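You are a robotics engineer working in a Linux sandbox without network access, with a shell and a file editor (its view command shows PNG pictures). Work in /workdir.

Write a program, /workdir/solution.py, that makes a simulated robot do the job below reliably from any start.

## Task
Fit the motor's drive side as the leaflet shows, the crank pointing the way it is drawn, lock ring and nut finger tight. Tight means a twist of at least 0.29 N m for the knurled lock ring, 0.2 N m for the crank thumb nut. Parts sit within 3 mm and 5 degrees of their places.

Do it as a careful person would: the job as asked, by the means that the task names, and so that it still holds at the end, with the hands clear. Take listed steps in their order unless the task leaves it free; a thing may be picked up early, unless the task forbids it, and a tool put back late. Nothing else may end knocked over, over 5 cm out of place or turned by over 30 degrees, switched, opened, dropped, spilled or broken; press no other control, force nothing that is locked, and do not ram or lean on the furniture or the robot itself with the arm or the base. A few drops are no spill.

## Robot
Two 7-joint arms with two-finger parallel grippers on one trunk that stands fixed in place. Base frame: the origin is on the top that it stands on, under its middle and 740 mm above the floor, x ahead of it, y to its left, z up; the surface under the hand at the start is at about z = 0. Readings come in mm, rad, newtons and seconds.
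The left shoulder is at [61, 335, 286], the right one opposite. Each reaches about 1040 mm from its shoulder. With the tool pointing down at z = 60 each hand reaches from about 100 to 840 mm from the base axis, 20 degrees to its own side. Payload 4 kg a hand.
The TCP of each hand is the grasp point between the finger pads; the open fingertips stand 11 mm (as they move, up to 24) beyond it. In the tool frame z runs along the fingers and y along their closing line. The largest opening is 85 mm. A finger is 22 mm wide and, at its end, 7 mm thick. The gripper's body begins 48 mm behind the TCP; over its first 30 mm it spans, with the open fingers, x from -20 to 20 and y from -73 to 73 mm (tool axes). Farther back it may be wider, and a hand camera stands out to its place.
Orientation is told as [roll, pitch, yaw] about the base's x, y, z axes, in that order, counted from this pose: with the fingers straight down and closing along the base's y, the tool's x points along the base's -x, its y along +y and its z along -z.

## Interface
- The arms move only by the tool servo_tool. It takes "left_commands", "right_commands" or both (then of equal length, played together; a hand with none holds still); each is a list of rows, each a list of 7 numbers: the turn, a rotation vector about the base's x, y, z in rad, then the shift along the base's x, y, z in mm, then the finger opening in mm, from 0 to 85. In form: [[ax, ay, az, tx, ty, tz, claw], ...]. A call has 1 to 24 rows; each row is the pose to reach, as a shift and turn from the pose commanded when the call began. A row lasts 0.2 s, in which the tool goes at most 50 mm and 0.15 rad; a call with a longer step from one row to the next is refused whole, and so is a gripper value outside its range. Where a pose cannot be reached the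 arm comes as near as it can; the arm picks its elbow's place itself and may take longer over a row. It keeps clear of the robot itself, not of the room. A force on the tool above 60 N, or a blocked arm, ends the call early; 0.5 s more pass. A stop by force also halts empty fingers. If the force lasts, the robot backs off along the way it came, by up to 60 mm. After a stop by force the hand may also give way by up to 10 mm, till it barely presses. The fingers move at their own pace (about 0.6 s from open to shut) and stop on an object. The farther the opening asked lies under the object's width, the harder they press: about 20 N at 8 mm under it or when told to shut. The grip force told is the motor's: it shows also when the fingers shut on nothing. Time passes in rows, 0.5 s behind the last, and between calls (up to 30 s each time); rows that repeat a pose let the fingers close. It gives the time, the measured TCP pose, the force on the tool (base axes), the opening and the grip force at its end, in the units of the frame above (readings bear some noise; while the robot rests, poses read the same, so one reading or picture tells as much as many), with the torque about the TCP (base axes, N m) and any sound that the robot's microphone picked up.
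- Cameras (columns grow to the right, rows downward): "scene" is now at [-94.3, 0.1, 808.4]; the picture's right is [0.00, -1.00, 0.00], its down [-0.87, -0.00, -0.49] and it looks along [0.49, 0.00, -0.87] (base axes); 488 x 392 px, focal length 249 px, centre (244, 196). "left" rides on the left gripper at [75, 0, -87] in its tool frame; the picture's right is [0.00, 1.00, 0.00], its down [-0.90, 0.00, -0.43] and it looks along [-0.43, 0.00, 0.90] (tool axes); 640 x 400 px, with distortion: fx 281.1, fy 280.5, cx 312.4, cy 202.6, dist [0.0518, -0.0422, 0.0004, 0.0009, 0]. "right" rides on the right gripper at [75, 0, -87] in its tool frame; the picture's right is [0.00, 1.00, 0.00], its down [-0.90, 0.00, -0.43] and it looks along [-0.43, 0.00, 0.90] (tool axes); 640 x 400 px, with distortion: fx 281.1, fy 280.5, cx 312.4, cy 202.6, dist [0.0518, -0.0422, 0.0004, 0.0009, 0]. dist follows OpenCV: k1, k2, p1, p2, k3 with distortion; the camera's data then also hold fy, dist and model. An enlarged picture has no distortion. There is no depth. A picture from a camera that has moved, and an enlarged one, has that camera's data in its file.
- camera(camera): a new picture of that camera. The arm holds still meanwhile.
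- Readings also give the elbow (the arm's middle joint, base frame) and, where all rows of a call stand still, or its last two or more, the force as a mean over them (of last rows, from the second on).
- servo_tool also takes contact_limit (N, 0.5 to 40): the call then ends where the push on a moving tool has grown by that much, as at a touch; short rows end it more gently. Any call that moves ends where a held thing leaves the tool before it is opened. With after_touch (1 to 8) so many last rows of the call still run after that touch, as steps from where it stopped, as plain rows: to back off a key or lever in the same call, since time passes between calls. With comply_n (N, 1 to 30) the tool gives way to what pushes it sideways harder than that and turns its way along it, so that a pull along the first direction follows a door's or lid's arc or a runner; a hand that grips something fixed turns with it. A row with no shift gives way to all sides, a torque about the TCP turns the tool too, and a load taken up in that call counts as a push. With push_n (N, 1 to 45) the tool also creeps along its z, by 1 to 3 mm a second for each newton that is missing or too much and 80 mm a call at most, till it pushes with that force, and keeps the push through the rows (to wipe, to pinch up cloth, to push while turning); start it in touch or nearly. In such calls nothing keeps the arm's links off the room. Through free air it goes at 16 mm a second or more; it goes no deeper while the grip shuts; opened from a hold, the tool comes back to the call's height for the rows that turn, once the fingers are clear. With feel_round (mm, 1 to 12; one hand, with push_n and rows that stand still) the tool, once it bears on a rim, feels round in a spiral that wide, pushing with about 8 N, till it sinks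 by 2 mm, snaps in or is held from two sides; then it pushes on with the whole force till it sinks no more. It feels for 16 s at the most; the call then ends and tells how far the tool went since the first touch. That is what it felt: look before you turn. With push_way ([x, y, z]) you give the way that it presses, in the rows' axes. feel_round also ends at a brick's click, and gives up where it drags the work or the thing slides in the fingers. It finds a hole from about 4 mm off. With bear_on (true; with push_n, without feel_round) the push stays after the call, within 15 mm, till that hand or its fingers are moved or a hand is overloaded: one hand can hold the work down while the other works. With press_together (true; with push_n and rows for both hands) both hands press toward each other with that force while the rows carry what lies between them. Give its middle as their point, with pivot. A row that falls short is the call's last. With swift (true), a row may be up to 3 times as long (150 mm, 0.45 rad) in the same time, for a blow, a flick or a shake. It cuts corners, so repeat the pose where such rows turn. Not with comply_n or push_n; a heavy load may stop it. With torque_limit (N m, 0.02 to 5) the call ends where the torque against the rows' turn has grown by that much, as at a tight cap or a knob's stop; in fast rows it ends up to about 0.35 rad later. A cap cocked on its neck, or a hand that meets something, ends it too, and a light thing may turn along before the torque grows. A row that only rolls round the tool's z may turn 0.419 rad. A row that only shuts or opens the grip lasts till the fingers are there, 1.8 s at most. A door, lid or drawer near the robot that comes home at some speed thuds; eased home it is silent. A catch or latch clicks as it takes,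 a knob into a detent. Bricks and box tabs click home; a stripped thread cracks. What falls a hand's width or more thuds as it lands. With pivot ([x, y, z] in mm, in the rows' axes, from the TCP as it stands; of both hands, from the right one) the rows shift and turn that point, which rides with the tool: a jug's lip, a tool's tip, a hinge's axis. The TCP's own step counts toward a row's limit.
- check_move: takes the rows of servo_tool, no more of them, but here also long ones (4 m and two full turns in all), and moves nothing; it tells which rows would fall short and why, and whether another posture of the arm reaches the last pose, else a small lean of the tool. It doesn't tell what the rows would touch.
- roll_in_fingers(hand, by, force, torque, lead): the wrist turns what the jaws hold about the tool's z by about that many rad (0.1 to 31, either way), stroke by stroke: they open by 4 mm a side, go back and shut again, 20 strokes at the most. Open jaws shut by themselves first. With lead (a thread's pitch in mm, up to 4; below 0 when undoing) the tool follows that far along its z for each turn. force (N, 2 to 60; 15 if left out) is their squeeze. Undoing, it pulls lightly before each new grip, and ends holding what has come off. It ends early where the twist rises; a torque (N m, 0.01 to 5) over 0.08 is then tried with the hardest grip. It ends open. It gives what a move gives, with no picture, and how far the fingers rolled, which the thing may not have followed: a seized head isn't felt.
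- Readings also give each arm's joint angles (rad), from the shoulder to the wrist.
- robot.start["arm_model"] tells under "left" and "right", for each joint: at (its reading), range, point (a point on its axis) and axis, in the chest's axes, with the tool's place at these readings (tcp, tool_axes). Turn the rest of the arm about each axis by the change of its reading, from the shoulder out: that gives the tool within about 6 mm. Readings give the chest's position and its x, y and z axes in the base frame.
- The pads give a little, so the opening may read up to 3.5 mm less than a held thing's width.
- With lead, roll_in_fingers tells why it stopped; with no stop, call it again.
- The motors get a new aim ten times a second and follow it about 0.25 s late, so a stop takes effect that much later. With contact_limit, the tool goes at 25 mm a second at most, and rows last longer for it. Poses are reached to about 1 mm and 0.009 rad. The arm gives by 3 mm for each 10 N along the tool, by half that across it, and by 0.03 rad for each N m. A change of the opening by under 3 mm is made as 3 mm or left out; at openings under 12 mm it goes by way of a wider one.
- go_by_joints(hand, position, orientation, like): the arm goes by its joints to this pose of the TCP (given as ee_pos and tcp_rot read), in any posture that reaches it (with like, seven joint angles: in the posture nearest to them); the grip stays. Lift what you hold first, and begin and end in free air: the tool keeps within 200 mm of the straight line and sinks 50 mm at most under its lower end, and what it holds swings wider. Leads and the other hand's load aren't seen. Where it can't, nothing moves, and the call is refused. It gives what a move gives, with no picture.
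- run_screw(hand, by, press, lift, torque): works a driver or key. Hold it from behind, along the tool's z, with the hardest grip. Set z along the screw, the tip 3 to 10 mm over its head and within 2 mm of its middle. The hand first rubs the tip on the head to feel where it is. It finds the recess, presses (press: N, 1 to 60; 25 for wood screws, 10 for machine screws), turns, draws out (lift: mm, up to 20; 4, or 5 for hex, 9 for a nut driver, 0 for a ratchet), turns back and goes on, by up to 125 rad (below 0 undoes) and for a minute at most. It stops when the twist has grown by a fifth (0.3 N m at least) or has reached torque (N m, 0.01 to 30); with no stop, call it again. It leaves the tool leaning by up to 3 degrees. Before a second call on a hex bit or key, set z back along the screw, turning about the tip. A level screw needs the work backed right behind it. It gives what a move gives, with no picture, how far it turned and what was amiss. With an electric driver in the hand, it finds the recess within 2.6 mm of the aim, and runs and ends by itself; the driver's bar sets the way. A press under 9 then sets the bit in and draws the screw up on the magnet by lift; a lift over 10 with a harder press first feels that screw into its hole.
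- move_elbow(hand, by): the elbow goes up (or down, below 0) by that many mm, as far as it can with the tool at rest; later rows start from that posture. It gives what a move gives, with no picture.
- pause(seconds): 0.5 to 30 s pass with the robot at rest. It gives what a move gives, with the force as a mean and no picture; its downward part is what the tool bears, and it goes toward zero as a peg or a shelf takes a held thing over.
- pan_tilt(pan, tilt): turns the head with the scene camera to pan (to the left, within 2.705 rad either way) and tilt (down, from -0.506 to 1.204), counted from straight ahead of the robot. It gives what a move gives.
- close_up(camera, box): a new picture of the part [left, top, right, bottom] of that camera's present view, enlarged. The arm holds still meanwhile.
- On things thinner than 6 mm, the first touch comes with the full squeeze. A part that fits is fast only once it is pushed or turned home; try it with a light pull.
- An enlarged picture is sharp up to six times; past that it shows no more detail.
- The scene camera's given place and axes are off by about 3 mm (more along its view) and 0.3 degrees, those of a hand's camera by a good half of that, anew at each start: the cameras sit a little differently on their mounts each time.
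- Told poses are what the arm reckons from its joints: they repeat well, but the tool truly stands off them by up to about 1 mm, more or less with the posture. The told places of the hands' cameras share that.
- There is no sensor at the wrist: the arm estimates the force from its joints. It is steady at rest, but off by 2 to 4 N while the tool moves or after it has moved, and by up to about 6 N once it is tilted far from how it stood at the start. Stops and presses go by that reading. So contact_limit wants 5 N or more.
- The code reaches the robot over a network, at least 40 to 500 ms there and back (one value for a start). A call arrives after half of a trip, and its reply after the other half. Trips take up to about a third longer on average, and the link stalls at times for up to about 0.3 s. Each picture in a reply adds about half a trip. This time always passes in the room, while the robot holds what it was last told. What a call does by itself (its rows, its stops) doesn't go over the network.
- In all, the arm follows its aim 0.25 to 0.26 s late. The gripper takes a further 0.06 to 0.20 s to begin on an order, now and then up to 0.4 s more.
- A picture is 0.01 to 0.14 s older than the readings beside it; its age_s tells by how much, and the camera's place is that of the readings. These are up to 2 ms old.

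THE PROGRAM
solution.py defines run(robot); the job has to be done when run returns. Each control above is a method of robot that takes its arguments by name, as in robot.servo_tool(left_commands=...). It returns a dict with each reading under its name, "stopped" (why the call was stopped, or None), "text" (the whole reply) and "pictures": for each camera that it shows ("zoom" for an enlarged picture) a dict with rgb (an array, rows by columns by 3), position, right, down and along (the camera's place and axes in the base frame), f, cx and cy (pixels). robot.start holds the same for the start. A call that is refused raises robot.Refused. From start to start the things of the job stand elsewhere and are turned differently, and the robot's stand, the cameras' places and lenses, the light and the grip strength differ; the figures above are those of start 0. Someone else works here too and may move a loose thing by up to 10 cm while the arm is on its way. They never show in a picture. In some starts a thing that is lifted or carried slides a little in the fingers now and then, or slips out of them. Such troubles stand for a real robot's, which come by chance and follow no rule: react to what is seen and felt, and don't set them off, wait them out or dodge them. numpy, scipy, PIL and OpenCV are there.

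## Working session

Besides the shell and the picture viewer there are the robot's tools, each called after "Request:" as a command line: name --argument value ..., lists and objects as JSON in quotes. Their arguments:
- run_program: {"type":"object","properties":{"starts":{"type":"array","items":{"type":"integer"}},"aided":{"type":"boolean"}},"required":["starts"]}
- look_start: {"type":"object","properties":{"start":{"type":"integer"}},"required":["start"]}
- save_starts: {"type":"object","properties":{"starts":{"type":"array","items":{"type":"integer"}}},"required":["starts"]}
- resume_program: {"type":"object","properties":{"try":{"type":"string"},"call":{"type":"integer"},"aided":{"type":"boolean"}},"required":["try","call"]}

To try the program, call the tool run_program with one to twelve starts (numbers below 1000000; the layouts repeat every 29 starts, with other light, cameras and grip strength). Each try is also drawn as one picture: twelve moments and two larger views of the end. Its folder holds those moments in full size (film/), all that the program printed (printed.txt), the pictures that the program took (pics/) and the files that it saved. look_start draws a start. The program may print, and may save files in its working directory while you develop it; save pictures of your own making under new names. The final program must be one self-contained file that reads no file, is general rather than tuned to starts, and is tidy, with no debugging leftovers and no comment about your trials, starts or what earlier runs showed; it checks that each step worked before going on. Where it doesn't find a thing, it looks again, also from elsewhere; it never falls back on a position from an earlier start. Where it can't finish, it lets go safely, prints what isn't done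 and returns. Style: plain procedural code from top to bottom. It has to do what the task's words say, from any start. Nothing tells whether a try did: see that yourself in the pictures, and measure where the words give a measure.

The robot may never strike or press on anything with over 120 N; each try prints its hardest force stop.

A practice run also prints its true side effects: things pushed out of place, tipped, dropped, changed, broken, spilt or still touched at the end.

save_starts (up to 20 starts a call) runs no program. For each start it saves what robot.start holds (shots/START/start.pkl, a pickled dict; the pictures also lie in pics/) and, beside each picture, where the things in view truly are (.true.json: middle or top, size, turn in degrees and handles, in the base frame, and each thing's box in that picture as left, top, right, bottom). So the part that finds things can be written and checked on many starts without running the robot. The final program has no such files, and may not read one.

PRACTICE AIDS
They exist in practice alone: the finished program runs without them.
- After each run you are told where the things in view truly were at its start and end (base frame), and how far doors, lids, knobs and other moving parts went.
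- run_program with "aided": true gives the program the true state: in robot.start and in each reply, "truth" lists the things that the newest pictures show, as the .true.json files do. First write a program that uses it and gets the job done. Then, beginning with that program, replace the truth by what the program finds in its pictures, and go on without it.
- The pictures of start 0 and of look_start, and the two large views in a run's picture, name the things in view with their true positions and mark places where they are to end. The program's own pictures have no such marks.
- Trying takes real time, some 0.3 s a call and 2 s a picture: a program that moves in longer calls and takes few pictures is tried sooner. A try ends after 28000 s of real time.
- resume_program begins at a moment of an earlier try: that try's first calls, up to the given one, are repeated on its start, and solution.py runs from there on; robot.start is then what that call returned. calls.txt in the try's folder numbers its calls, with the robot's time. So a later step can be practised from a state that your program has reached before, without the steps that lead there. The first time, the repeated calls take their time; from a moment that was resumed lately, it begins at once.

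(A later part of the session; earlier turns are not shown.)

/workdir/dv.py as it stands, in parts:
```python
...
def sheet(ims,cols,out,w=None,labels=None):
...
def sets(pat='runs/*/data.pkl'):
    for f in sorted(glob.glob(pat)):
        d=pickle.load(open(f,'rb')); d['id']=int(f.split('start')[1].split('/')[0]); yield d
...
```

```bash
cd /workdir && ls && wc -l src/* && cat src/s1_base.py
```

```text
cal.py
cal2.py
col.py
dim.json
dv.py
e1.py
he.pkl
he.py
last.sh
lib.py
m1.py
m2.py
m3.py
models.py
off.py
pics
runs
shots
solution.py
src
start0
t1.py
t2.py
tab.py
tl.py
v.py
   13 src/s0_parts.py
  210 src/s1_base.py
   44 src/s2_pic.py
  165 src/s3_fit.py
   89 src/s3_shape.py
  134 src/s4_plan.py
  655 total
import cv2
import numpy as np
from scipy.spatial.transform import Rotation

HANDS = ("left", "right")
SIDE = {"left": 1, "right": -1}
DOWN = np.diag([-1.0, 1.0, -1.0, 1.0])
UPPER_ARM, FOREARM, WRIST = 421.0, 314.0, 310.0
FINGER_HALF = 11.0

now = {}


class Trouble(Exception):
    """A step that did not work."""


# ---------------------------------------------------------------- frames

def shift(x=0.0, y=0.0, z=0.0):
    frame = np.eye(4)
    frame[:3, 3] = x, y, z
    return frame


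def turn(x=0.0, y=0.0, z=0.0):
    frame = np.eye(4)
    frame[:3, :3] = Rotation.from_rotvec([x, y, z]).as_matrix()
    return frame


def apply(frame, points):
    return np.asarray(points, float) @ frame[:3, :3].T + frame[:3, 3]


def turn_between(start, end):
    return Rotation.from_matrix(end[:3, :3] @ start[:3, :3].T).as_rotvec()


def swing_to(axis):
    """The shortest turn that takes the upright to this axis, as a rotation vector."""
    sine = np.hypot(axis[0], axis[1])
    return np.array([-axis[1], axis[0], 0.0]) * np.arctan2(sine, axis[2]) / max(sine, 1e-9)


def tilt_of(frame):
    return np.arccos(np.clip(abs(frame[2, 2]), 0, 1))


def yaw_of(frame):
    level = turn(*-swing_to(frame[:3, 2])) @ frame
    return np.arctan2(level[1, 0], level[0, 0])


def wrap(angle, period=2 * np.pi):
    return (angle + period / 2) % period - period / 2


# ---------------------------------------------------------------- the arms

def call(control, **arguments):
    reply = getattr(now["robot"], control)(**arguments)
    now.update(reply)
    return reply


def tool(hand):
    frame = shift(*now[hand + "_ee_pos"])
    frame[:3, :3] = Rotation.from_euler("xyz", now[hand + "_tcp_rot"]).as_matrix()
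    return frame @ DOWN


def shoulder(hand):
    points = np.array(now["arm_model"][hand]["point"])
    return np.array([points[0, 0], points[0, 1], points[1, 2]]) + now["chest position"]


def tip_reach(opening):
    """How far the fingertips stand beyond the TCP."""
    return np.interp(opening, [10, 27, 40, 55, 70, 85], [24.2, 23.6, 22.4, 20.0, 16.1, 10.9])


def to_polar(hand, pose):
    """Wrist radius and bearing about the shoulder, TCP height, wrist roll and the tool's lean."""
    out = apply(pose, [0, 0, -WRIST]) - shoulder(hand)
    bearing = np.arctan2(out[1], out[0])
    roll = wrap(yaw_of(pose @ DOWN) - bearing - np.pi)
    return np.array([np.hypot(out[0], out[1]), bearing, pose[2, 3], roll, *swing_to(-pose[:3, 2])[:2]])


def from_polar(hand, polar):
    radius, bearing, height, roll, lean_x, lean_y = polar
    pose = turn(lean_x, lean_y) @ turn(z=roll + bearing + np.pi) @ DOWN
    wrist = shoulder(hand)[:2] + radius * np.array([np.cos(bearing), np.sin(bearing)])
    pose[:3, 3] = *(wrist + WRIST * pose[:2, 2]), height
    return pose


def present_polar(hand):
    polar = to_polar(hand, tool(hand))
    by_joint = -SIDE[hand] * now[hand + "_joint angles"][6]
    polar[3] = by_joint + wrap(polar[3] - by_joint)
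    return polar


def line(start, end, step=30.0):
    """Poses along the straight way between two poses, without the first."""
    way, spin = end[:3, 3] - start[:3, 3], turn_between(start, end)
    count = int(max(1, np.ceil(np.linalg.norm(way) / step), np.ceil(np.linalg.norm(spin) / 0.12)))
    poses = []
    for share in np.arange(1, count + 1) / count:
        pose = turn(*spin * share) @ start
        pose[:3, 3] = start[:3, 3] + way * share
        poses.append(pose)
    return poses


def arc(hand, start, end, step=35.0):
    """Poses along a way round the shoulder, on which the wrist never winds past its stop."""
    marks = [from_polar(hand, start + (end - start) * share) for share in np.linspace(0, 1, 9)]
    length = max(np.linalg.norm(b[:3, 3] - a[:3, 3]) for a, b in zip(marks, marks[1:]))
    spin = max(np.linalg.norm(turn_between(a, b)) for a, b in zip(marks, marks[1:]))
    count = int(max(1, np.ceil(8 * length / step), np.ceil(8 * spin / 0.13)))
    return [from_polar(hand, start + (end - start) * (k + 1) / count) for k in range(count)]


def rows_for(hand, poses, opening):
    here = tool(hand)
    return [[*map(float, turn_between(here, pose)), *map(float, pose[:3, 3] - here[:3, 3]), float(opening)]
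            for pose in poses]


def in_reach(hand, poses, opening):
    picks = np.unique(np.linspace(0, len(poses) - 1, 24).round().astype(int))
    try:
        reply = now["robot"].check_move(**{hand + "_commands": rows_for(hand, [poses[k] for k in picks], opening)})
    except now["robot"].Refused:
        return False
    return not any("fall short" in key for key in reply)


def servo(hand, poses, **options):
    """One call along these poses. Tells why it was stopped, if it was."""
    return call("servo_tool", **{hand + "_commands": rows_for(hand, poses, now["claw"][hand])}, **options)["stopped"]


def follow(hand, poses):
    for first in range(0, len(poses), 20):
        batch = poses[first:first + 20]
        if first:
            batch = line(tool(hand), batch[0], 45.0)[:4] + batch[1:]
        stopped = servo(hand, batch)
        if stopped:
            raise Trouble("the %s arm was stopped: %s" % (hand, stopped))
        if np.linalg.norm(tool(hand)[:3, 3] - batch[-1][:3, 3]) > 12:
            raise Trouble("the %s arm fell short" % hand)


def move(hand, pose, step=30.0):
    follow(hand, line(tool(hand), pose, step))


def settle(hand, pose, tries=3):
    """Go to a pose and take out what the joints' friction leaves."""
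    for _ in range(tries):
        follow(hand, line(tool(hand), pose) + [pose])
        here = tool(hand)
        if np.linalg.norm(here[:3, 3] - pose[:3, 3]) < 0.5 and np.linalg.norm(turn_between(here, pose)) < 0.008:
            return


def set_claw(hand, opening):
    now["claw"][hand] = float(opening)
    servo(hand, [tool(hand)])


def route(hand, pose, height):
    """Up to a height, round to over a pose, and down to it."""
    start, end = present_polar(hand), to_polar(hand, pose)
    high_start, high_end = start.copy(), end.copy()
    high_start[2], high_end[2] = max(start[2], height), max(end[2], height)
    legs = [(start, high_start), (high_start, high_end), (high_end, end)]
    return [pose for a, b in legs if np.abs(a - b).max() > 1e-6 for pose in arc(hand, a, b)] or [pose]


def upright_joints(hand, pose):
    """Joint angles near which the elbow stands straight over the line from shoulder to wrist."""
    radius, bearing, _, roll = to_polar(hand, pose)[:4]
    rise = apply(pose, [0, 0, -WRIST])[2] - shoulder(hand)[2]
    span = np.hypot(radius, rise)
    bend = np.arccos(np.clip((span ** 2 - UPPER_ARM ** 2 - FOREARM ** 2) / (2 * UPPER_ARM * FOREARM), -1, 1))
    lift = np.arctan2(radius, rise) - np.arctan2(FOREARM * np.sin(bend), UPPER_ARM + FOREARM * np.cos(bend))
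    return [-SIDE[hand] * bearing, lift, 0.0, bend, 0.0, np.pi - lift - bend, -SIDE[hand] * roll]


def elbow_aside(hand):
    bearing = to_polar(hand, tool(hand))[1]
    out = np.array(now[hand + "_elbow"]) - shoulder(hand)
    return out[1] * np.cos(bearing) - out[0] * np.sin(bearing)


def raise_elbow(hand):
    """Bring an elbow that has wandered sideways back up, with the empty hand high."""
    if abs(elbow_aside(hand)) > 60:
        try:
            call("go_by_joints", hand=hand, position=now[hand + "_ee_pos"], orientation=now[hand + "_tcp_rot"],
                 like=[float(angle) for angle in upright_joints(hand, tool(hand))])
        except now["robot"].Refused:
            call("move_elbow", hand=hand, by=100)
```

```bash
cd /workdir && cat src/s0_parts.py src/s2_pic.py src/s3_shape.py src/s3_fit.py
```

```text
BOARD_TOP, PLATE_TOP, HEX_TOP, THREAD_TOP, SHAFT_TOP, SQUARE_TOP, STUD_TOP = 9.0, 127.0, 163.0, 177.0, 187.0, 202.4, 216.0
WALL_GRIP, LOOK_BACK = 22.3, 120.0
SPOKED = ("chainring", "guard")
PARTS = {
    "seal": {"radius": 26.0, "bore": 21.25, "height": 9.0, "width": 7.2, "opening": 19.0, "tips": 0.8, "grip top": 9.0},
    "spacer": {"radius": 26.0, "bore": 21.25, "height": 9.0, "width": 52.0, "opening": 64.0, "tips": 0.8, "grip top": 9.0},
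    "chainring": {"radius": 75.0, "height": 23.0, "width": 55.9, "opening": 64.0, "tips": 14.5, "grip top": 23.0},
    "guard": {"radius": 82.0, "height": 22.0, "width": 55.9, "opening": 64.0, "tips": 14.5, "grip top": 22.0},
    "lock ring": {"radius": 23.5, "bore": 16.25, "height": 11.0, "width": 46.4, "opening": 59.0, "tips": 1.5, "grip top": 11.0},
    "bush": {"radius": 14.0, "bore": 9.3, "height": 9.0, "width": 28.0, "opening": 41.0, "tips": 0.8, "grip top": 9.0},
    "crank": {"radius": 17.5, "length": 152.0, "height": 18.0, "width": 22.0, "opening": 40.0, "tips": 1.0, "grip top": 16.0},
    "nut": {"radius": 13.5, "bore": 4.2, "height": 14.0, "width": 27.0, "opening": 40.0, "tips": 2.0, "grip top": 14.0},
}

# ---------------------------------------------------------------- pictures

def project(picture, points):
    """Pixel columns and rows of points; whole numbers are the pixels' middles."""
    rays = np.asarray(points, float) - picture["position"]
    depth = np.maximum(rays @ picture["along"], 1.0)
    x, y = rays @ picture["right"] / depth, rays @ picture["down"] / depth
    if picture.get("dist") is not None:
        square = np.minimum(x * x + y * y, 2.0)
        bulge = 1 + picture["dist"][0] * square + picture["dist"][1] * square ** 2
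        x, y = x * bulge, y * bulge
    return np.stack([picture["cx"] + picture["f"] * x, picture["cy"] + picture.get("fy", picture["f"]) * y], -1) - 0.5


def lens_of(camera):
    """Where a camera is and how it sees, without taking a picture."""
    lens = dict(now["lenses"][camera])
    if camera in HANDS:
        ride = tool(camera) @ np.linalg.inv(now["start tools"][camera])
        lens["position"] = apply(ride, lens["position"])
        for axis in ("right", "down", "along"):
            lens[axis] = ride[:3, :3] @ lens[axis]
    return lens


def look(camera, points):
    """An enlarged picture that takes in these points, as far as the camera sees them."""
    lens = lens_of(camera)
    size = np.array(lens["rgb"].shape[1::-1], float)
    pixels = np.clip(project(lens, points), 0, size)
    low, high = pixels.min(0), pixels.max(0)
    half = size / 2 * np.clip(((high - low) / size).max(), 1 / 6, 1)
    middle = np.clip((low + high) / 2, half, size - half)
    box = [int(round(edge)) for edge in (*(middle - half), *(middle + half))]
    return call("close_up", camera=camera, box=box)["pictures"]["zoom"]


def drum(middle, radius, low, high):
    """Points round an upright drum."""
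    angles = np.arange(12) * np.pi / 6
    return np.array([[middle[0] + radius * np.cos(a), middle[1] + radius * np.sin(a), z]
                     for a in angles for z in (low, high)])


# ---------------------------------------------------------------- shapes, as the edges that a camera sees

def shape(points=np.zeros((0, 3)), tangents=np.zeros((0, 3)), solids=()):
    return {"points": np.asarray(points, float), "tangents": np.asarray(tangents, float), "solids": list(solids)}


def joined(*shapes):
    return shape(np.vstack([each["points"] for each in shapes]), np.vstack([each["tangents"] for each in shapes]),
                 [solid for each in shapes for solid in each["solids"]])


def placed(frame, each):
    back = np.linalg.inv(frame)
    return shape(apply(frame, each["points"]), each["tangents"] @ frame[:3, :3].T,
                 [(solid[0] @ back, *solid[1:]) for solid in each["solids"]])


def around(count, each):
    return joined(*[placed(turn(z=2 * np.pi * k / count), each) for k in range(count)])


def stroke(start, end, count):
    start, way = np.array(start, float), np.subtract(end, start)
    return shape(start + np.outer((np.arange(count) + 0.5) / count, way), np.tile(way / np.linalg.norm(way), (count, 1)))


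def bow(radius, z, first, last, count):
    angles = np.radians(first + (last - first) * (np.arange(count) + 0.5) / count)
    cos, sin = np.cos(angles), np.sin(angles)
    return shape(np.column_stack([radius * cos, radius * sin, np.full(count, z)]), np.column_stack([-sin, cos, 0 * cos]))


def mirrored(each):
    return joined(each, placed(np.diag([1.0, -1.0, 1.0, 1.0]), each))


def rim(radius, z, sides=0):
    """A circle, or a polygon with a flat towards x at this distance from its middle."""
    if not sides:
        return bow(radius, z, 0, 360, 12 * int(np.clip(radius // 5 + 2, 1 if radius < 3.5 else 2, 8)))
    half = 0.9 * radius * np.tan(np.pi / sides)
    return around(sides, stroke((radius, -half, z), (radius, half, z), 8))


def solid(outer, low, high, sides=0, inner=0.0, inner_sides=0):
    """A prism that hides the edges behind it."""
    return shape(solids=[(np.eye(4), outer, sides, inner, inner_sides, low, high)])


def post(radius, low, high, sides=0, bevel=0.0):
    return joined(rim(radius - bevel, high, sides), rim(radius, low, sides), solid(radius - bevel, low, high, sides))


def tube(outer, inner, low, high, sides=0, bevel=0.0):
    return joined(rim(outer - bevel, high), rim(outer, low), rim(inner, high, sides), rim(inner, low, sides),
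                  solid(outer - max(bevel, 0), low, high, 0, inner, sides))


def spoked(hub_low, hub_top, inner, spoke_root, spoke_end):
    spokes = around(6, joined(mirrored(stroke(spoke_root, spoke_end, 8)), bow(inner, 1.5, 9, 51, 12)))
    return joined(tube(27.35, 18.85, hub_low, hub_top, sides=6), spokes)


def motor_shape():
    plate = joined(bow(66.0, 123.8, -103, 103, 48), placed(shift(-62.2), bow(51.6, 123.8, 103, 257, 24)),
                   mirrored(stroke((-15.3, 64.2, 123.8), (-74.2, 50.2, 123.8), 12)))
    screws = [placed(shift(x, y), rim(2.75, 128.7)) for x, y in ((50.5, 29.1), (10.1, 57.4), (-80.4, 39.6))]
    return joined(plate, mirrored(joined(*screws)), post(20.95, 127, 133.6), post(17.77, 133.6, HEX_TOP, sides=6),
                  post(16.3, HEX_TOP, THREAD_TOP), post(8.95, THREAD_TOP, SHAFT_TOP),
                  post(6.22, SHAFT_TOP, SQUARE_TOP, sides=4), post(4.0, SQUARE_TOP, STUD_TOP - 1), rim(2.95, STUD_TOP))


TOOTH = joined(mirrored(stroke((72.25, 2.55, 1.5), (73.25, 2.15, 1.5), 1)), bow(68.9, 1.5, 4.9, 5.1, 1))
SHAPES = {
    "motor": motor_shape(),
    "seal": tube(26.03, 21.33, 0.65, 8.65, bevel=0.4),
    "spacer": tube(26.03, 21.33, 0.65, 8.7, bevel=0.57),
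    "chainring": joined(spoked(13.1, 22.9, 61.4, (31, 7.6, 13.2), (58.4, 5.8, 3.0)), around(36, TOOTH),
                        solid(68, 0, 1.5, inner=61.5)),
    "guard": joined(spoked(12.3, 21.7, 65.9, (31, 8.35, 13.4), (62.9, 6.35, 4.3)), rim(82.1, 1.3),
                    solid(82, 0, 1.3, inner=66)),
    "lock ring": tube(23.2, 16.7, 0.1, 10.75),
    "bush": tube(13.97, 9.55, 0.5, 8.9, bevel=0.26),
    "crank": joined(tube(16.7, 6.68, 0, 18.2, sides=4), placed(shift(152), joined(rim(12.8, 15.8), rim(6.7, 15.8))),
                    mirrored(stroke((16, 13.8, 13.8), (134, 10.4, 13.8), 24))),
    "nut": tube(13.55, 4.47, 0, 13.6),
}


# ---------------------------------------------------------------- fitting shapes to pictures

def reach_across(points, sides):
    radius = np.hypot(points[..., 0], points[..., 1])
    return radius * np.cos(wrap(np.arctan2(points[..., 1], points[..., 0]), 2 * np.pi / sides)) if sides else radius


def hidden(points, eye, solids):
    """Which points have a solid between them and the eye."""
    rays = eye - points
    gone = np.zeros(len(points), bool)
    for frame, outer, sides, inner, inner_sides, low, high in solids:
        start, way = apply(frame, points), rays @ frame[:3, :3].T
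        rise = np.where(np.abs(way[:, 2]) < 1e-6, 1e-6, way[:, 2])
        ends = np.clip((np.array([[low + 0.1], [high - 0.1]]) - start[:, 2]) / rise, 0, 1)
        shares = ends[0] + np.linspace(0, 1, 7)[:, None] * (ends[1] - ends[0])
        samples = start + shares[..., None] * way
        inside = reach_across(samples, sides) < outer - 0.1
        if inner:
            inside &= reach_across(samples, inner_sides) > inner + 0.1
        gone |= inside.any(0) & (ends[0] != ends[1])
    return gone


def contrast(picture):
    """The picture's colour gradients, as the parts xx, xy and yy of their products, against the grain."""
    if "contrast" not in picture:
        smooth = cv2.GaussianBlur(np.log(picture["rgb"].astype(np.float32) + 25), (0, 0), 1.0)
        dx, dy = cv2.Sobel(smooth, -1, 1, 0) / 8, cv2.Sobel(smooth, -1, 0, 1) / 8
        products = np.dstack([(dx * dx).mean(2), (dx * dy).mean(2), (dy * dy).mean(2)])
        grain = np.percentile(np.sqrt(products[..., 0] + products[..., 2]), 40)
        picture["contrast"] = products / np.float32(2.2 * grain + 0.002) ** 2
    return picture["contrast"]


def sample(image, pixels):
    pixels = pixels.astype(np.float32)
    return cv2.remap(image, pixels[..., 0], pixels[..., 1], cv2.INTER_LINEAR)


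def seen_edges(picture, model, pose):
    """The points of a shape that the camera can see, and their tangents, in the shape's own frame."""
    each = placed(pose, model)
    pixels = project(picture, each["points"])
    keep = ((pixels > 3) & (pixels < np.array(picture["rgb"].shape[1::-1]) - 4)).all(1)
    keep &= ~hidden(each["points"], picture["position"], each["solids"] + picture.get("screens", []))
    if "fingers" in picture:
        keep &= sample(picture["fingers"], pixels[None])[0] == 0
    return model["points"][keep], model["tangents"][keep]


def drawn(picture, edges, pose):
    """Places in space, pixels and the pixels' normals of edge points."""
    points = apply(pose, edges[0])
    pixels = project(picture, points)
    along = project(picture, points + 0.1 * edges[1] @ pose[:3, :3].T) - pixels
    return points, pixels, along[:, ::-1] * [1, -1] / np.maximum(np.linalg.norm(along, axis=1, keepdims=True), 1e-9)


def pixels_per_mm(picture, point):
    return picture["f"] / max((point - picture["position"]) @ picture["along"], 20.0)


def nearest_edges(picture, pixels, normals, spread):
    """For each point the likeliest sharp edge along its normal: how many pixels off, and how sure."""
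    reach = int(2.5 * spread) + 5
    offsets = np.arange(-reach, reach + 1.0)
    products = sample(contrast(picture), pixels[:, None] + offsets[:, None] * normals[:, None])
    cos2, sin2 = normals[:, :1] ** 2 - normals[:, 1:] ** 2, 2 * normals[:, :1] * normals[:, 1:]
    aligned = (products[..., 0] - products[..., 2]) * cos2 + 2 * products[..., 1] * sin2
    strength = np.sqrt(np.maximum(2.5 * aligned - 1.5 * (products[..., 0] + products[..., 2]), 0))
    before, middle, after = strength[:, 2:-4], strength[:, 3:-3], strength[:, 4:-2]
    sharp = np.maximum(middle - 0.8 * np.minimum(strength[:, :-6], strength[:, 6:]), 0)
    sure = np.where((middle >= before) & (middle > after), sharp ** 2 / (sharp ** 2 + 1) * (0.8 + 0.2 * sharp / (sharp + 6)), 0)
    off = offsets[3:-3] + np.clip((after - before) / np.maximum(2 * (2 * middle - before - after), 1e-6), -0.5, 0.5)
    sure = sure * np.exp(-0.5 * (off / spread) ** 2)
    best = sure.argmax(1)[:, None]
    return np.take_along_axis(off, best, 1)[:, 0], np.take_along_axis(sure, best, 1)[:, 0]


def refine(pictures, model, pose, doubt, spreads=(1.5, 1.0, 0.7, 0.5, 0.35, 0.25, 0.25), prior=None):
    """Draw a shape onto the pictures' edges. doubt: how far it may be from the prior, in mm and rad, by axis.

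    Gives the pose and the share of the shape's edges that lie on edges of the pictures.
    """
    prior = pose if prior is None else prior
    stiffness = np.diag(1 / np.square(doubt))
    for count, spread in enumerate(spreads):
        if count % 3 == 0:
            edges = [seen_edges(picture, model, pose) for picture in pictures]
        weights = stiffness.copy()
        pull = stiffness @ np.concatenate([prior[:3, 3] - pose[:3, 3], turn_between(pose, prior)])
        shares = []
        for picture, seen in zip(pictures, edges):
            if len(seen[0]) < 12:
                continue
            points, pixels, normals = drawn(picture, seen, pose)
            scale = pixels_per_mm(picture, pose[:3, 3])
            off, sure = nearest_edges(picture, pixels, normals, np.hypot(spread * scale, 0.7))
            slope = np.column_stack([((project(picture, points + step) - pixels) * normals).sum(1) for step in np.eye(3)])
            slope = np.hstack([slope, np.cross(points - pose[:3, 3], slope)])
            trust = sure * 40 / len(sure) / np.hypot(0.5 * spread * scale, 0.4) ** 2
            weights += slope.T @ (slope * trust[:, None])
            pull += slope.T @ (off * trust)
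            shares.append(sure.mean() * min(1.0, len(sure) / (0.3 * len(model["points"]))))
        if not shares:
            return pose, 0.0
        step = np.linalg.solve(weights, pull)
        pose = shift(*pose[:3, 3] + step[:3]) @ turn(*step[3:]) @ shift(*-pose[:3, 3]) @ pose
    return pose, float(np.mean(shares))


def edge_field(picture):
    """Thin, sharp edges as complex numbers: their sureness, turned by twice their normal's angle."""
    if "field" not in picture:
        xx, xy, yy = np.moveaxis(contrast(picture), 2, 0)
        doubled = xx - yy + 2j * xy
        strength = np.sqrt(np.abs(doubled))
        normal = np.dstack([np.cos(np.angle(doubled) / 2), np.sin(np.angle(doubled) / 2)])
        grid = np.dstack(np.meshgrid(np.arange(xx.shape[1]), np.arange(xx.shape[0])))
        beside = {step: sample(strength, grid + step * normal) for step in (-3, -1, 1, 3)}
        sharp = np.maximum(strength - 0.8 * np.minimum(beside[-3], beside[3]), 0)
        sure = np.where((strength >= beside[-1]) & (strength > beside[1]), sharp ** 2 / (sharp ** 2 + 1), 0)
        sure *= (0.7 + 0.3 * sharp / (sharp + 6)) / np.abs(normal).max(2)
        picture["field"] = (np.dstack([doubled.real, doubled.imag]) * (sure / (strength ** 2 + 1e-6))[..., None]).astype(np.float32)
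    return picture["field"]


def slide(picture, model, poses, reach, blur=0.8):
    """Slide each pose across the picture by up to reach mm; gives (score, pose) where it matches best."""
    scale = pixels_per_mm(picture, poses[0][:3, 3])
    shrink = min(1.0, 1.1 / (blur * scale))
    field = cv2.GaussianBlur(edge_field(picture), (0, 0), blur * scale) * np.float32(2.5 * blur * scale)
    field = cv2.resize(field, None, fx=shrink, fy=shrink, interpolation=cv2.INTER_LINEAR)
    steps = int(reach * scale * shrink) + 1
    field = np.pad(field, ((steps + 1, steps + 1), (steps + 1, steps + 1), (0, 0)))
    windows = np.lib.stride_tricks.sliding_window_view(field, (2 * steps + 1, 2 * steps + 1), (0, 1))
    found = []
    for pose in poses:
        edges = seen_edges(picture, model, pose)
        if len(edges[0]) < 12:
            continue
        _, pixels, normals = drawn(picture, edges, pose)
        column, row = np.round((pixels + 0.5) * shrink + 0.5).astype(int).T
        doubled = np.column_stack([normals[:, 0] ** 2 - normals[:, 1] ** 2, 2 * normals[:, 0] * normals[:, 1]])
        scores = np.tensordot(doubled.astype(np.float32), windows[row, column], 2) / len(row)
        down, right = np.array(np.unravel_index(scores.argmax(), scores.shape)) - steps
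        goal = project(picture, pose[:3, 3]) + np.array([right, down]) / shrink
        found.append((scores.max(), shift(*on_level(picture, goal, pose[2, 3]) - pose[:3, 3]) @ pose))
    return sorted(found, key=lambda pair: -pair[0])


def on_level(picture, pixel, height):
    """The point at this height that an enlarged picture shows at this pixel."""
    ray = (picture["along"] + (pixel[0] + 0.5 - picture["cx"]) / picture["f"] * picture["right"]
           + (pixel[1] + 0.5 - picture["cy"]) / picture.get("fy", picture["f"]) * picture["down"])
    return picture["position"] + ray * (height - picture["position"][2]) / min(ray[2], -1e-3)


def match(picture, model, poses, reach, doubt, best=6):
    """The pose near one of these that fits the picture best, and its share of matched edges."""
    fits = [refine([picture], model, pose, doubt) for _, pose in slide(picture, model, poses, reach)[:best]]
    return max(fits, key=lambda fit: fit[1], default=(poses[0], 0.0))
```

```bash
cd /workdir && cat src/s4_plan.py t2.py off.py dv.py v.py last.sh
```

```text
# ---------------------------------------------------------------- choosing a grip

def hand_points(opening):
    """Points on the outside of the fingers, the gripper's body, the camera and the wrist, in the tool frame."""
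    tip, gap = tip_reach(opening), opening / 2
    points = [(x, side * y, z) for side in (-1, 1) for x in (-FINGER_HALF, 0, FINGER_HALF)
              for y, z in ((gap, tip), (gap + 7, tip), (gap + 9, tip - 22), (gap + 22, tip - 42))]
    points += [(x, y, z) for x in (-20, 20) for y in (-73, -36, 0, 36, 73) for z in (-48, -78)]
    points += [(x, y, z) for x, z in ((55, -78), (95, -95), (105, -120), (85, -170)) for y in (-24, 24)]
    points += [(45 * np.cos(a), 45 * np.sin(a), z) for a in np.arange(8) * np.pi / 4 for z in (-95, -150, -230, -310)]
    return np.array(points)


def block(frame, half_x, half_y, radius, top):
    """An upright obstacle: a rectangle with a rounded margin, up to a height."""
    return frame[0, 3], frame[1, 3], yaw_of(frame), half_x, half_y, radius, top


def fixed_blocks():
    spindle = now["spindle"]
    blocks = [block(spindle @ shift(0, 30), 70, 95, 0, 30), block(spindle @ shift(0, 35), 0, 35, 64, PLATE_TOP),
              block(spindle, 0, 0, 85 if now["fitted"][2:] else 27, 166), block(spindle, 0, 0, 18, STUD_TOP),
              block(spindle @ shift(220, 295), 85, 230, 0, 270), block(shift(-30, 0), 50, 10, 35, 900)]
    return blocks + [block(shift(*shoulder(hand)), 0, 0, 55, 350) for hand in HANDS]


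def part_block(name, pose):
    part = PARTS[name]
    half = part.get("length", 0) / 2
    top = apply(pose, [[0, 0, part["height"]], [2 * half, 0, part["height"]]])[:, 2].max()
    return block(pose @ shift(half, 0, part["height"] / 2), half, 0, part["radius"], top + part["radius"] * tilt_of(pose))


def blocks_but(name):
    return fixed_blocks() + [part_block(other, pose) for other, pose in now["places"].items() if other != name]


def distances(points, blocks):
    """From each point to each obstacle: beside it, and above it."""
    x, y, yaw, half_x, half_y, radius, top = np.array(blocks).T
    dx, dy = points[..., 0, None] - x, points[..., 1, None] - y
    along = np.abs(dx * np.cos(yaw) + dy * np.sin(yaw)) - half_x
    across = np.abs(dy * np.cos(yaw) - dx * np.sin(yaw)) - half_y
    beside = np.hypot(np.maximum(along, 0), np.maximum(across, 0)) + np.minimum(np.maximum(along, across), 0)
    return beside - radius, points[..., 2, None] - top


def clearance(points, blocks):
    return np.maximum(*distances(points, blocks)).min()


def board_block():
    return block(now["spindle"] @ shift(-30, 25), 135, 360, 0, BOARD_TOP)


def ground(points):
    """The height of the bench or the board under points, with a margin round the board."""
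    return np.where(distances(points, [board_block()])[0][..., 0] < 2.0, BOARD_TOP, 0.0)


def grip_spots(name):
    """Frames on a part's underside at which the fingers can take it, and whether that grip serves for fitting."""
    if name == "crank":
        return [(shift(along) @ turn(z=yaw), along < 60 and yaw == 0) for along in (50, 75, 100) for yaw in (0, np.pi)]
    if name in SPOKED:
        return [(turn(z=yaw), True) for yaw in np.arange(6) * np.pi / 3]
    offsets = (-WALL_GRIP, WALL_GRIP) if name == "seal" else (0,)
    return [(turn(z=yaw) @ shift(y=offset), True) for yaw in np.arange(24) * np.pi / 12 for offset in offsets]


def grip_pose(name, pose, spot, lean):
    """The tool's pose for a grip that leans about the closing line, as deep as the ground allows."""
    part = PARTS[name]
    rise = part["grip top"] - part["tips"] - 1
    slope = max(abs(np.tan(lean)), 1e-6)
    far_side = min(rise / slope, 2 * FINGER_HALF / np.cos(lean) - rise * slope)
    aside = np.sign(lean) * (FINGER_HALF * np.cos(lean) - (far_side - rise * slope) / 2)
    grip = (pose @ spot @ shift(-aside, 0, part["tips"] + FINGER_HALF * abs(np.sin(lean))) @ turn(y=lean) @ DOWN
            @ shift(z=-tip_reach(part["width"])))
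    tips = apply(grip, np.vstack([hand_points(part["width"])[:24], hand_points(part["opening"])[:24]]))
    sunk = max(0.0, (ground(tips) + 0.8 - tips[:, 2]).max())
    return shift(z=sunk) @ grip, sunk


def strain(hand, pose):
    """A cost for how near a pose lies to the ends of the arm's reach; infinite beyond them."""
    span = np.linalg.norm(apply(pose, [0, 0, -WRIST]) - shoulder(hand))
    _, bearing, _, roll = to_polar(hand, pose)[:4]
    if not 250 < span < 720 or abs(roll) > 2.8 or abs(bearing) > 2.4:
        return np.inf
    return max(0, 285 - span) / 2 + max(0, span - 450) / 20 + 25 * max(0, abs(roll) - 1.9) + abs(roll)


def grip_choices(name, pose):
    """Ways to take a part, best first: (cost, hand, tool pose, whether it can be fitted from that grip)."""
    part = PARTS[name]
    blocks = blocks_but(name)
    outline = hand_points(part["opening"])
    outline = np.vstack([outline - [0, 0, back] for back in (0, 25, 60, LOOK_BACK)])
    choices = []
    for spot, serves in grip_spots(name):
        for lean in np.radians([0, -12, 12, -24, 24, -36, 36, -46, 46]):
            grip, sunk = grip_pose(name, pose, spot, lean)
            room = clearance(apply(grip, outline), blocks)
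            if room < 1 or tilt_of(grip) > 0.85 or sunk > part["grip top"] - part["tips"] - 3:
                continue
            direct = serves and lean == 0 and sunk < 1.5 and (tilt_of(pose) < 0.06 or name in SPOKED or name == "crank")
            cost = (0 if direct else 60) + 25 * abs(lean) + 25 * tilt_of(grip) + 8 * sunk + 12 * max(0, 9 - room)
            cost += 0.3 * max(0, 40 - room) + 30 * abs(grip[2, 1])
            for hand in HANDS:
                total = cost + max(strain(hand, grip), strain(hand, grip @ shift(z=-LOOK_BACK)))
                if total < np.inf:
                    choices.append((total, hand, grip, direct))
    return sorted(choices, key=lambda choice: choice[0])


def safe_height(hand, pose, hang=25.0, width=110.0):
    """How high the TCP has to travel so that hand and load pass over everything on the way."""
    way = np.array([step[:3, 3] for step in [tool(hand)] + route(hand, pose, 0)])
    blocks = [each for each in blocks_but(None) if each[6] < 300]
    near = distances(way, blocks)[0].min(0) < width
    return max([BOARD_TOP] + [each[6] for each, close in zip(blocks, near) if close]) + hang + 25


def park_pose(hand):
    return shift(300, now["spindle"][1, 3] + SIDE[hand] * 340, 380) @ turn(z=SIDE[hand] * np.pi / 2) @ DOWN


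def park(hand):
    if np.linalg.norm(tool(hand)[:3, 3] - park_pose(hand)[:3, 3]) > 15:
        follow(hand, route(hand, park_pose(hand), 0))
        raise_elbow(hand)

TRUE={'seal':'dust seal','spacer':'chainring spacer','chainring':'dished chainring','guard':'chain guard','lock ring':'knurled lock ring','bush':'spindle bush','crank':'short crank','nut':'crank thumb nut'}
def true_pose(o,name):
    P=shift(*o['centre'])@turn(z=np.radians(o['yaw']))@shift(-74 if name=='crank' else 0,0,-PARTS[name]['height']/2)
    return P
def run(robot):
    import time,pickle
    now.update(robot.start,robot=robot,claw={h:85. for h in HANDS},fitted=[])
    now['lenses']=dict(robot.start['pictures']); now['start tools']={h:tool(h) for h in HANDS}
    T={o['name']:o for o in robot.start['truth']}
    sp=np.array(T['cradled motor']['centre'])+[0,-30,0]
    now['spindle']=shift(sp[0],sp[1],0)
    data=[]
    def shot(tag,cam,pts,**kw):
        p=look(cam,pts); T.update({o['name']:o for o in now['truth']})
        data.append(dict(tag=tag,cam=cam,pic=p,truth=dict(T),tool=tool(cam) if cam in HANDS else None,**kw))
    shot('motor0','scene',drum(sp,150,0,220))
    for h in HANDS: raise_elbow(h); park(h)
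    for s in(-1,1): shot('survey','scene',drum([300,sp[1]+s*240],250,0,20))
    shot('motor','scene',drum(sp,70,127,220))
    for h in HANDS:
        p=robot.camera(camera=h); T.update({o['name']:o for o in p['truth']}); data.append(dict(tag='park',cam=h,pic=p['pictures'][h],tool=tool(h)))
    now['places']={n:true_pose(T[TRUE[n]],n) for n in PARTS if TRUE[n] in T}
    print('missing',[n for n in PARTS if n not in now['places']])
    last=None
    for n in ['seal','crank','chainring','SL','nut','spacer','lock ring','bush','guard','SR']:
      try:
        if n in('SL','SR'):
            h='left' if n=='SL' else 'right'
            if last and last!=h: park(last)
            last=h; set_claw(h,85)
            for k,(dx,z) in enumerate(((0,265),(45,265))):
                P=shift(sp[0],sp[1],z)@turn(z=SIDE[h]*np.pi/2)@DOWN@shift(-dx)
                follow(h,route(h,P,280 if k==0 else 0)+[P]); shot('spindle',h,drum(sp,30,127,220))
            if n=='SR': shot('leaflet','scene',np.array(T['motor leaflet']['centre'])+np.array([[-96,-210,-133],[-96,210,-133],[96,210,133],[96,-210,133]]))
            continue
        if n not in now['places']: continue
        pose=now['places'][n]; t0=time.time(); ch=grip_choices(n,pose); t1=time.time()-t0
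        for k,(cost,h,G,direct) in enumerate(ch[:25]):
            if last and last!=h: park(last)
            last=h
            P=G@shift(z=-LOOK_BACK); way=route(h,P,safe_height(h,P))
            if in_reach(h,way+line(P,G),PARTS[n]['opening']): break
        else: print(n,'NO GRIP',len(ch)); continue
        print(n,np.round(pose[:3,3]),'tilt',T[TRUE[n]]['tilt'],'n',len(ch),'k',k,'cost',round(cost),h,direct,'lean',round(np.degrees(tilt_of(G))),'roll',round(to_polar(h,G)[3],2),'t',round(t1,2))
        now['claw'][h]=PARTS[n]['opening']
        follow(h,way+[P])
        def pts(m):
            if n=='crank': return np.vstack([drum(apply(pose,[x,0,0]),17+m,pose[2,3],pose[2,3]+18) for x in(0,152)])
            return drum(pose[:3,3],PARTS[n]['radius']+m,pose[2,3],pose[2,3]+PARTS[n]['height'])
        shot('far',h,pts(25),name=n,grip=G)
        P=G@shift(z=-45); follow(h,line(tool(h),P)+[P]); shot('near',h,pts(8),name=n,grip=G)
        move(h,G@shift(z=-LOOK_BACK))
        if abs(elbow_aside(h))>100: print('  elbow',elbow_aside(h)); raise_elbow(h)
      except Trouble as e: print(n,'TROUBLE',e)
    pickle.dump(dict(data=data,truth=T,start=robot.start),open('data.pkl','wb'))
import sys,time,pickle,json,os
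for f in('src/s1_base.py','src/s0_parts.py','src/s2_pic.py','src/s3_shape.py','src/s3_fit.py','models.py'): exec(open(f).read())
from dv import sets,sheet
if os.path.exists('dim.json'): DIM.update(json.load(open('dim.json')))
TRUE={'seal':'dust seal','spacer':'chainring spacer','chainring':'dished chainring','guard':'chain guard','lock ring':'knurled lock ring','bush':'spindle bush','crank':'short crank','nut':'crank thumb nut'}
def true_pose(o,name): return shift(*o['centre'])@turn(z=np.radians(o['yaw']))@shift(-74 if name=='crank' else 0,0,-PARTS[name]['height']/2)
def true_spindle(d): c=d['truth']['cradled motor']['centre']; return shift(c[0],c[1]-30,0)@turn(z=-np.pi/2)
def overlay(pic,model,pose,col=(0,255,0),im=None):
    im=pic['rgb'].copy() if im is None else im
    e=seen_edges(pic,model,pose)
    if len(e[0]):
        _,px,n=drawn(pic,e,pose); off,sure=nearest_edges(pic,px,n,np.hypot(.25*pixels_per_mm(pic,pose[:3,3]),.7))
        for p,s in zip(px,sure): cv2.circle(im,tuple(int(round(v*16)) for v in p),20,col if s>.4 else (255,0,255),-1,cv2.LINE_AA,4)
    return im
import sys,pickle,glob,numpy as np,cv2
from PIL import Image,ImageDraw
def sheet(ims,cols,out,w=None,labels=None):
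    ims=[Image.fromarray(i) for i in ims]
    if w: ims=[i.resize((w,int(i.height*w/i.width)),Image.LANCZOS) for i in ims]
    W=max(i.width for i in ims);H=max(i.height for i in ims);rows=(len(ims)+cols-1)//cols
    S=Image.new('RGB',(W*cols,H*rows))
    for k,i in enumerate(ims):
        if labels: ImageDraw.Draw(i).text((3,3),str(labels[k]),fill=(255,255,0))
        S.paste(i,(k%cols*W,k//cols*H))
    S.save(out)
def sets(pat='runs/*/data.pkl'):
    for f in sorted(glob.glob(pat)):
        d=pickle.load(open(f,'rb')); d['id']=int(f.split('start')[1].split('/')[0]); yield d
if __name__=='__main__':
    d=pickle.load(open(sys.argv[1]+'/data.pkl','rb'))
    sheet([e['pic']['rgb'] for e in d['data']],6,'pics/a.png',330,[e['tag']+' '+e.get('name','') for e in d['data']])
import sys,numpy as np
from PIL import Image,ImageDraw
# v.py out cols scale files...   (file may end in :r to rotate by 180)
out,cols,sc=sys.argv[1],int(sys.argv[2]),float(sys.argv[3])
ims=[]
for f in sys.argv[4:]:
    rot=f.endswith(':r'); f=f[:-2] if rot else f
    im=Image.open(f).convert('RGB')
    if rot: im=im.rotate(180)
    im=im.resize((int(im.width*sc),int(im.height*sc)),Image.LANCZOS)
    ImageDraw.Draw(im).text((3,3),f.split('/')[-1],fill=(255,255,0))
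    ims.append(im)
w=max(i.width for i in ims);h=max(i.height for i in ims);rows=(len(ims)+cols-1)//cols
S=Image.new('RGB',(w*cols,h*rows))
for k,i in enumerate(ims): S.paste(i,(k%cols*w,k//cols*h))
S.save(out)
R=$(ls -d runs/*|tail -1); cut -c1-${2:-220} $R/printed.txt | head -${1:-60}
```

```bash
cd /workdir && ls runs && ls runs/019_start30 && python3 dv.py runs/019_start30 && cat he.py | head -60
```

```text
003_start0
004_start0
005_start0
006_start0
007_start0
008_start0
009_start0
010_start0
011_start0
012_start0
013_start0
014_start0
015_start0
016_start0
017_start0
018_start0
018_start13
018_start3
019_start30
019_start31
019_start33
019_start34
019_start35
019_start36
019_start37
019_start38
019_start39
019_start40
019_start41
019_start43
calls.txt
data.pkl
film
film.png
pics
printed.txt
solution.py
exec(open('off.py').read())
rows=[]
for d in sets():
    for name in list(PARTS)+['motor']:
        M=MK[name](*DIM[name])
        for h in HANDS:
            E=[e for e in d['data'] if e['cam']==h and (e['tag']=='spindle' if name=='motor' else e.get('name')==name)]
            if len(E)!=2: continue
            if name=='motor': P=true_spindle(d)
            else:
                t=d['truth'][TRUE[name]]; t0=E[0].get('truth',d['truth'])[TRUE[name]]
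                if t['tilt']>0 or np.abs(np.subtract(t['centre'],t0['centre'])).max()>1: continue
                P=true_pose(t,name); P[2,3]=9*round(P[2,3]/9)
            doubt=np.array([5,5,5,.05,.05,.05])
            out=[]
            for e in E:
                Q,s=match(e['pic'],M,[P],7,doubt)
                Q,s=refine([e['pic']],M,Q,doubt,prior=P)
                out.append((e['tool'][:3,:3].T@(Q[:3,3]-P[:3,3]),np.degrees(e['tool'][:3,:3].T@turn_between(P,Q)),s))
            if min(o[2] for o in out)>.25: rows.append((d['id'],h,name,out))
pickle.dump(rows,open('he.pkl','wb'))
for r in sorted(rows,key=lambda r:r[:2])[:40]: print(r[0],r[1],'%-10s'%r[2],*[f"{o[0].round(1)} {o[1].round(1)} {o[2]:.2f} |" for o in r[3]])
res={}
for i,h,n,out in rows:
    oth=[o[3][1][0] for o in rows if o[:2]==(i,h) and o[2]!=n]
    if len(oth)>=2: res.setdefault(n,[]).append(np.concatenate([out[1][0]-np.median(oth,0),out[1][0]-out[0][0],out[1][1][:2]]))
for n,v in res.items(): print('%-10s'%n,len(v),np.median(v,0).round(2),np.std(v,0).round(2))
```

View /workdir/start0/pics/000_scene.png

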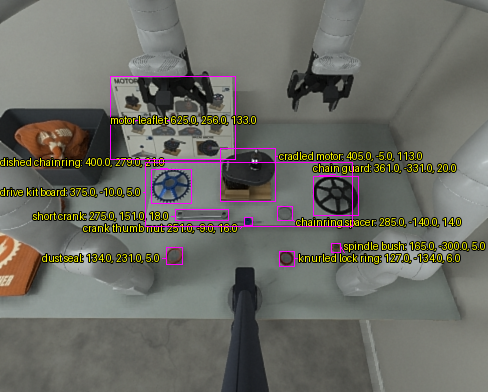

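```bash
cd /workdir && cat > q.py <<'E'
exec(open('off.py').read())
ims=[];lab=[]
for d in list(sets())[:6]:
    for e in d['data']:
        if e['tag'] in('motor0','survey'): ims.append(e['pic']['rgb']); lab.append(f"{d['id']} {e['tag']}")
sheet(ims,3,'pics/a.png',520,lab); print(ims[0].shape)
E
python3 q.py; cat tab.py | head -30
```

```text
(392, 488, 3)
import json,pickle,numpy as np
from PIL import Image
for s in range(11,29):
    d=pickle.load(open(f'shots/{s}/start.pkl','rb'))
    t={}
    for c in ('scene','left','right'):
        for o in json.load(open(f'shots/{s}/pics/000_{c}.true.json'))['things']: t.setdefault(o['name'],o)
    print('---',s,d['left_ee_pos'],d['right_ee_pos'],d['head pan, tilt'])
    print('  '+'; '.join(f"{o['name'].split()[-1]} {[int(x) for x in o.get('centre',[])]} y{o.get('yaw')} t{o.get('tilt')}" if 'size' in o else str(o) for n,o in sorted(t.items())))
ims=[pickle.load(open(f'shots/{s}/start.pkl','rb'))['pictures']['scene']['rgb'] for s in range(29)]
for k in range(3):
    g=ims[k*12:k*12+12]; g+= [np.zeros_like(ims[0])]*(12-len(g))
    Image.fromarray(np.vstack([np.hstack(g[i*4:i*4+4]) for i in range(3)])).save(f'pics/sheet{k}.png')
```

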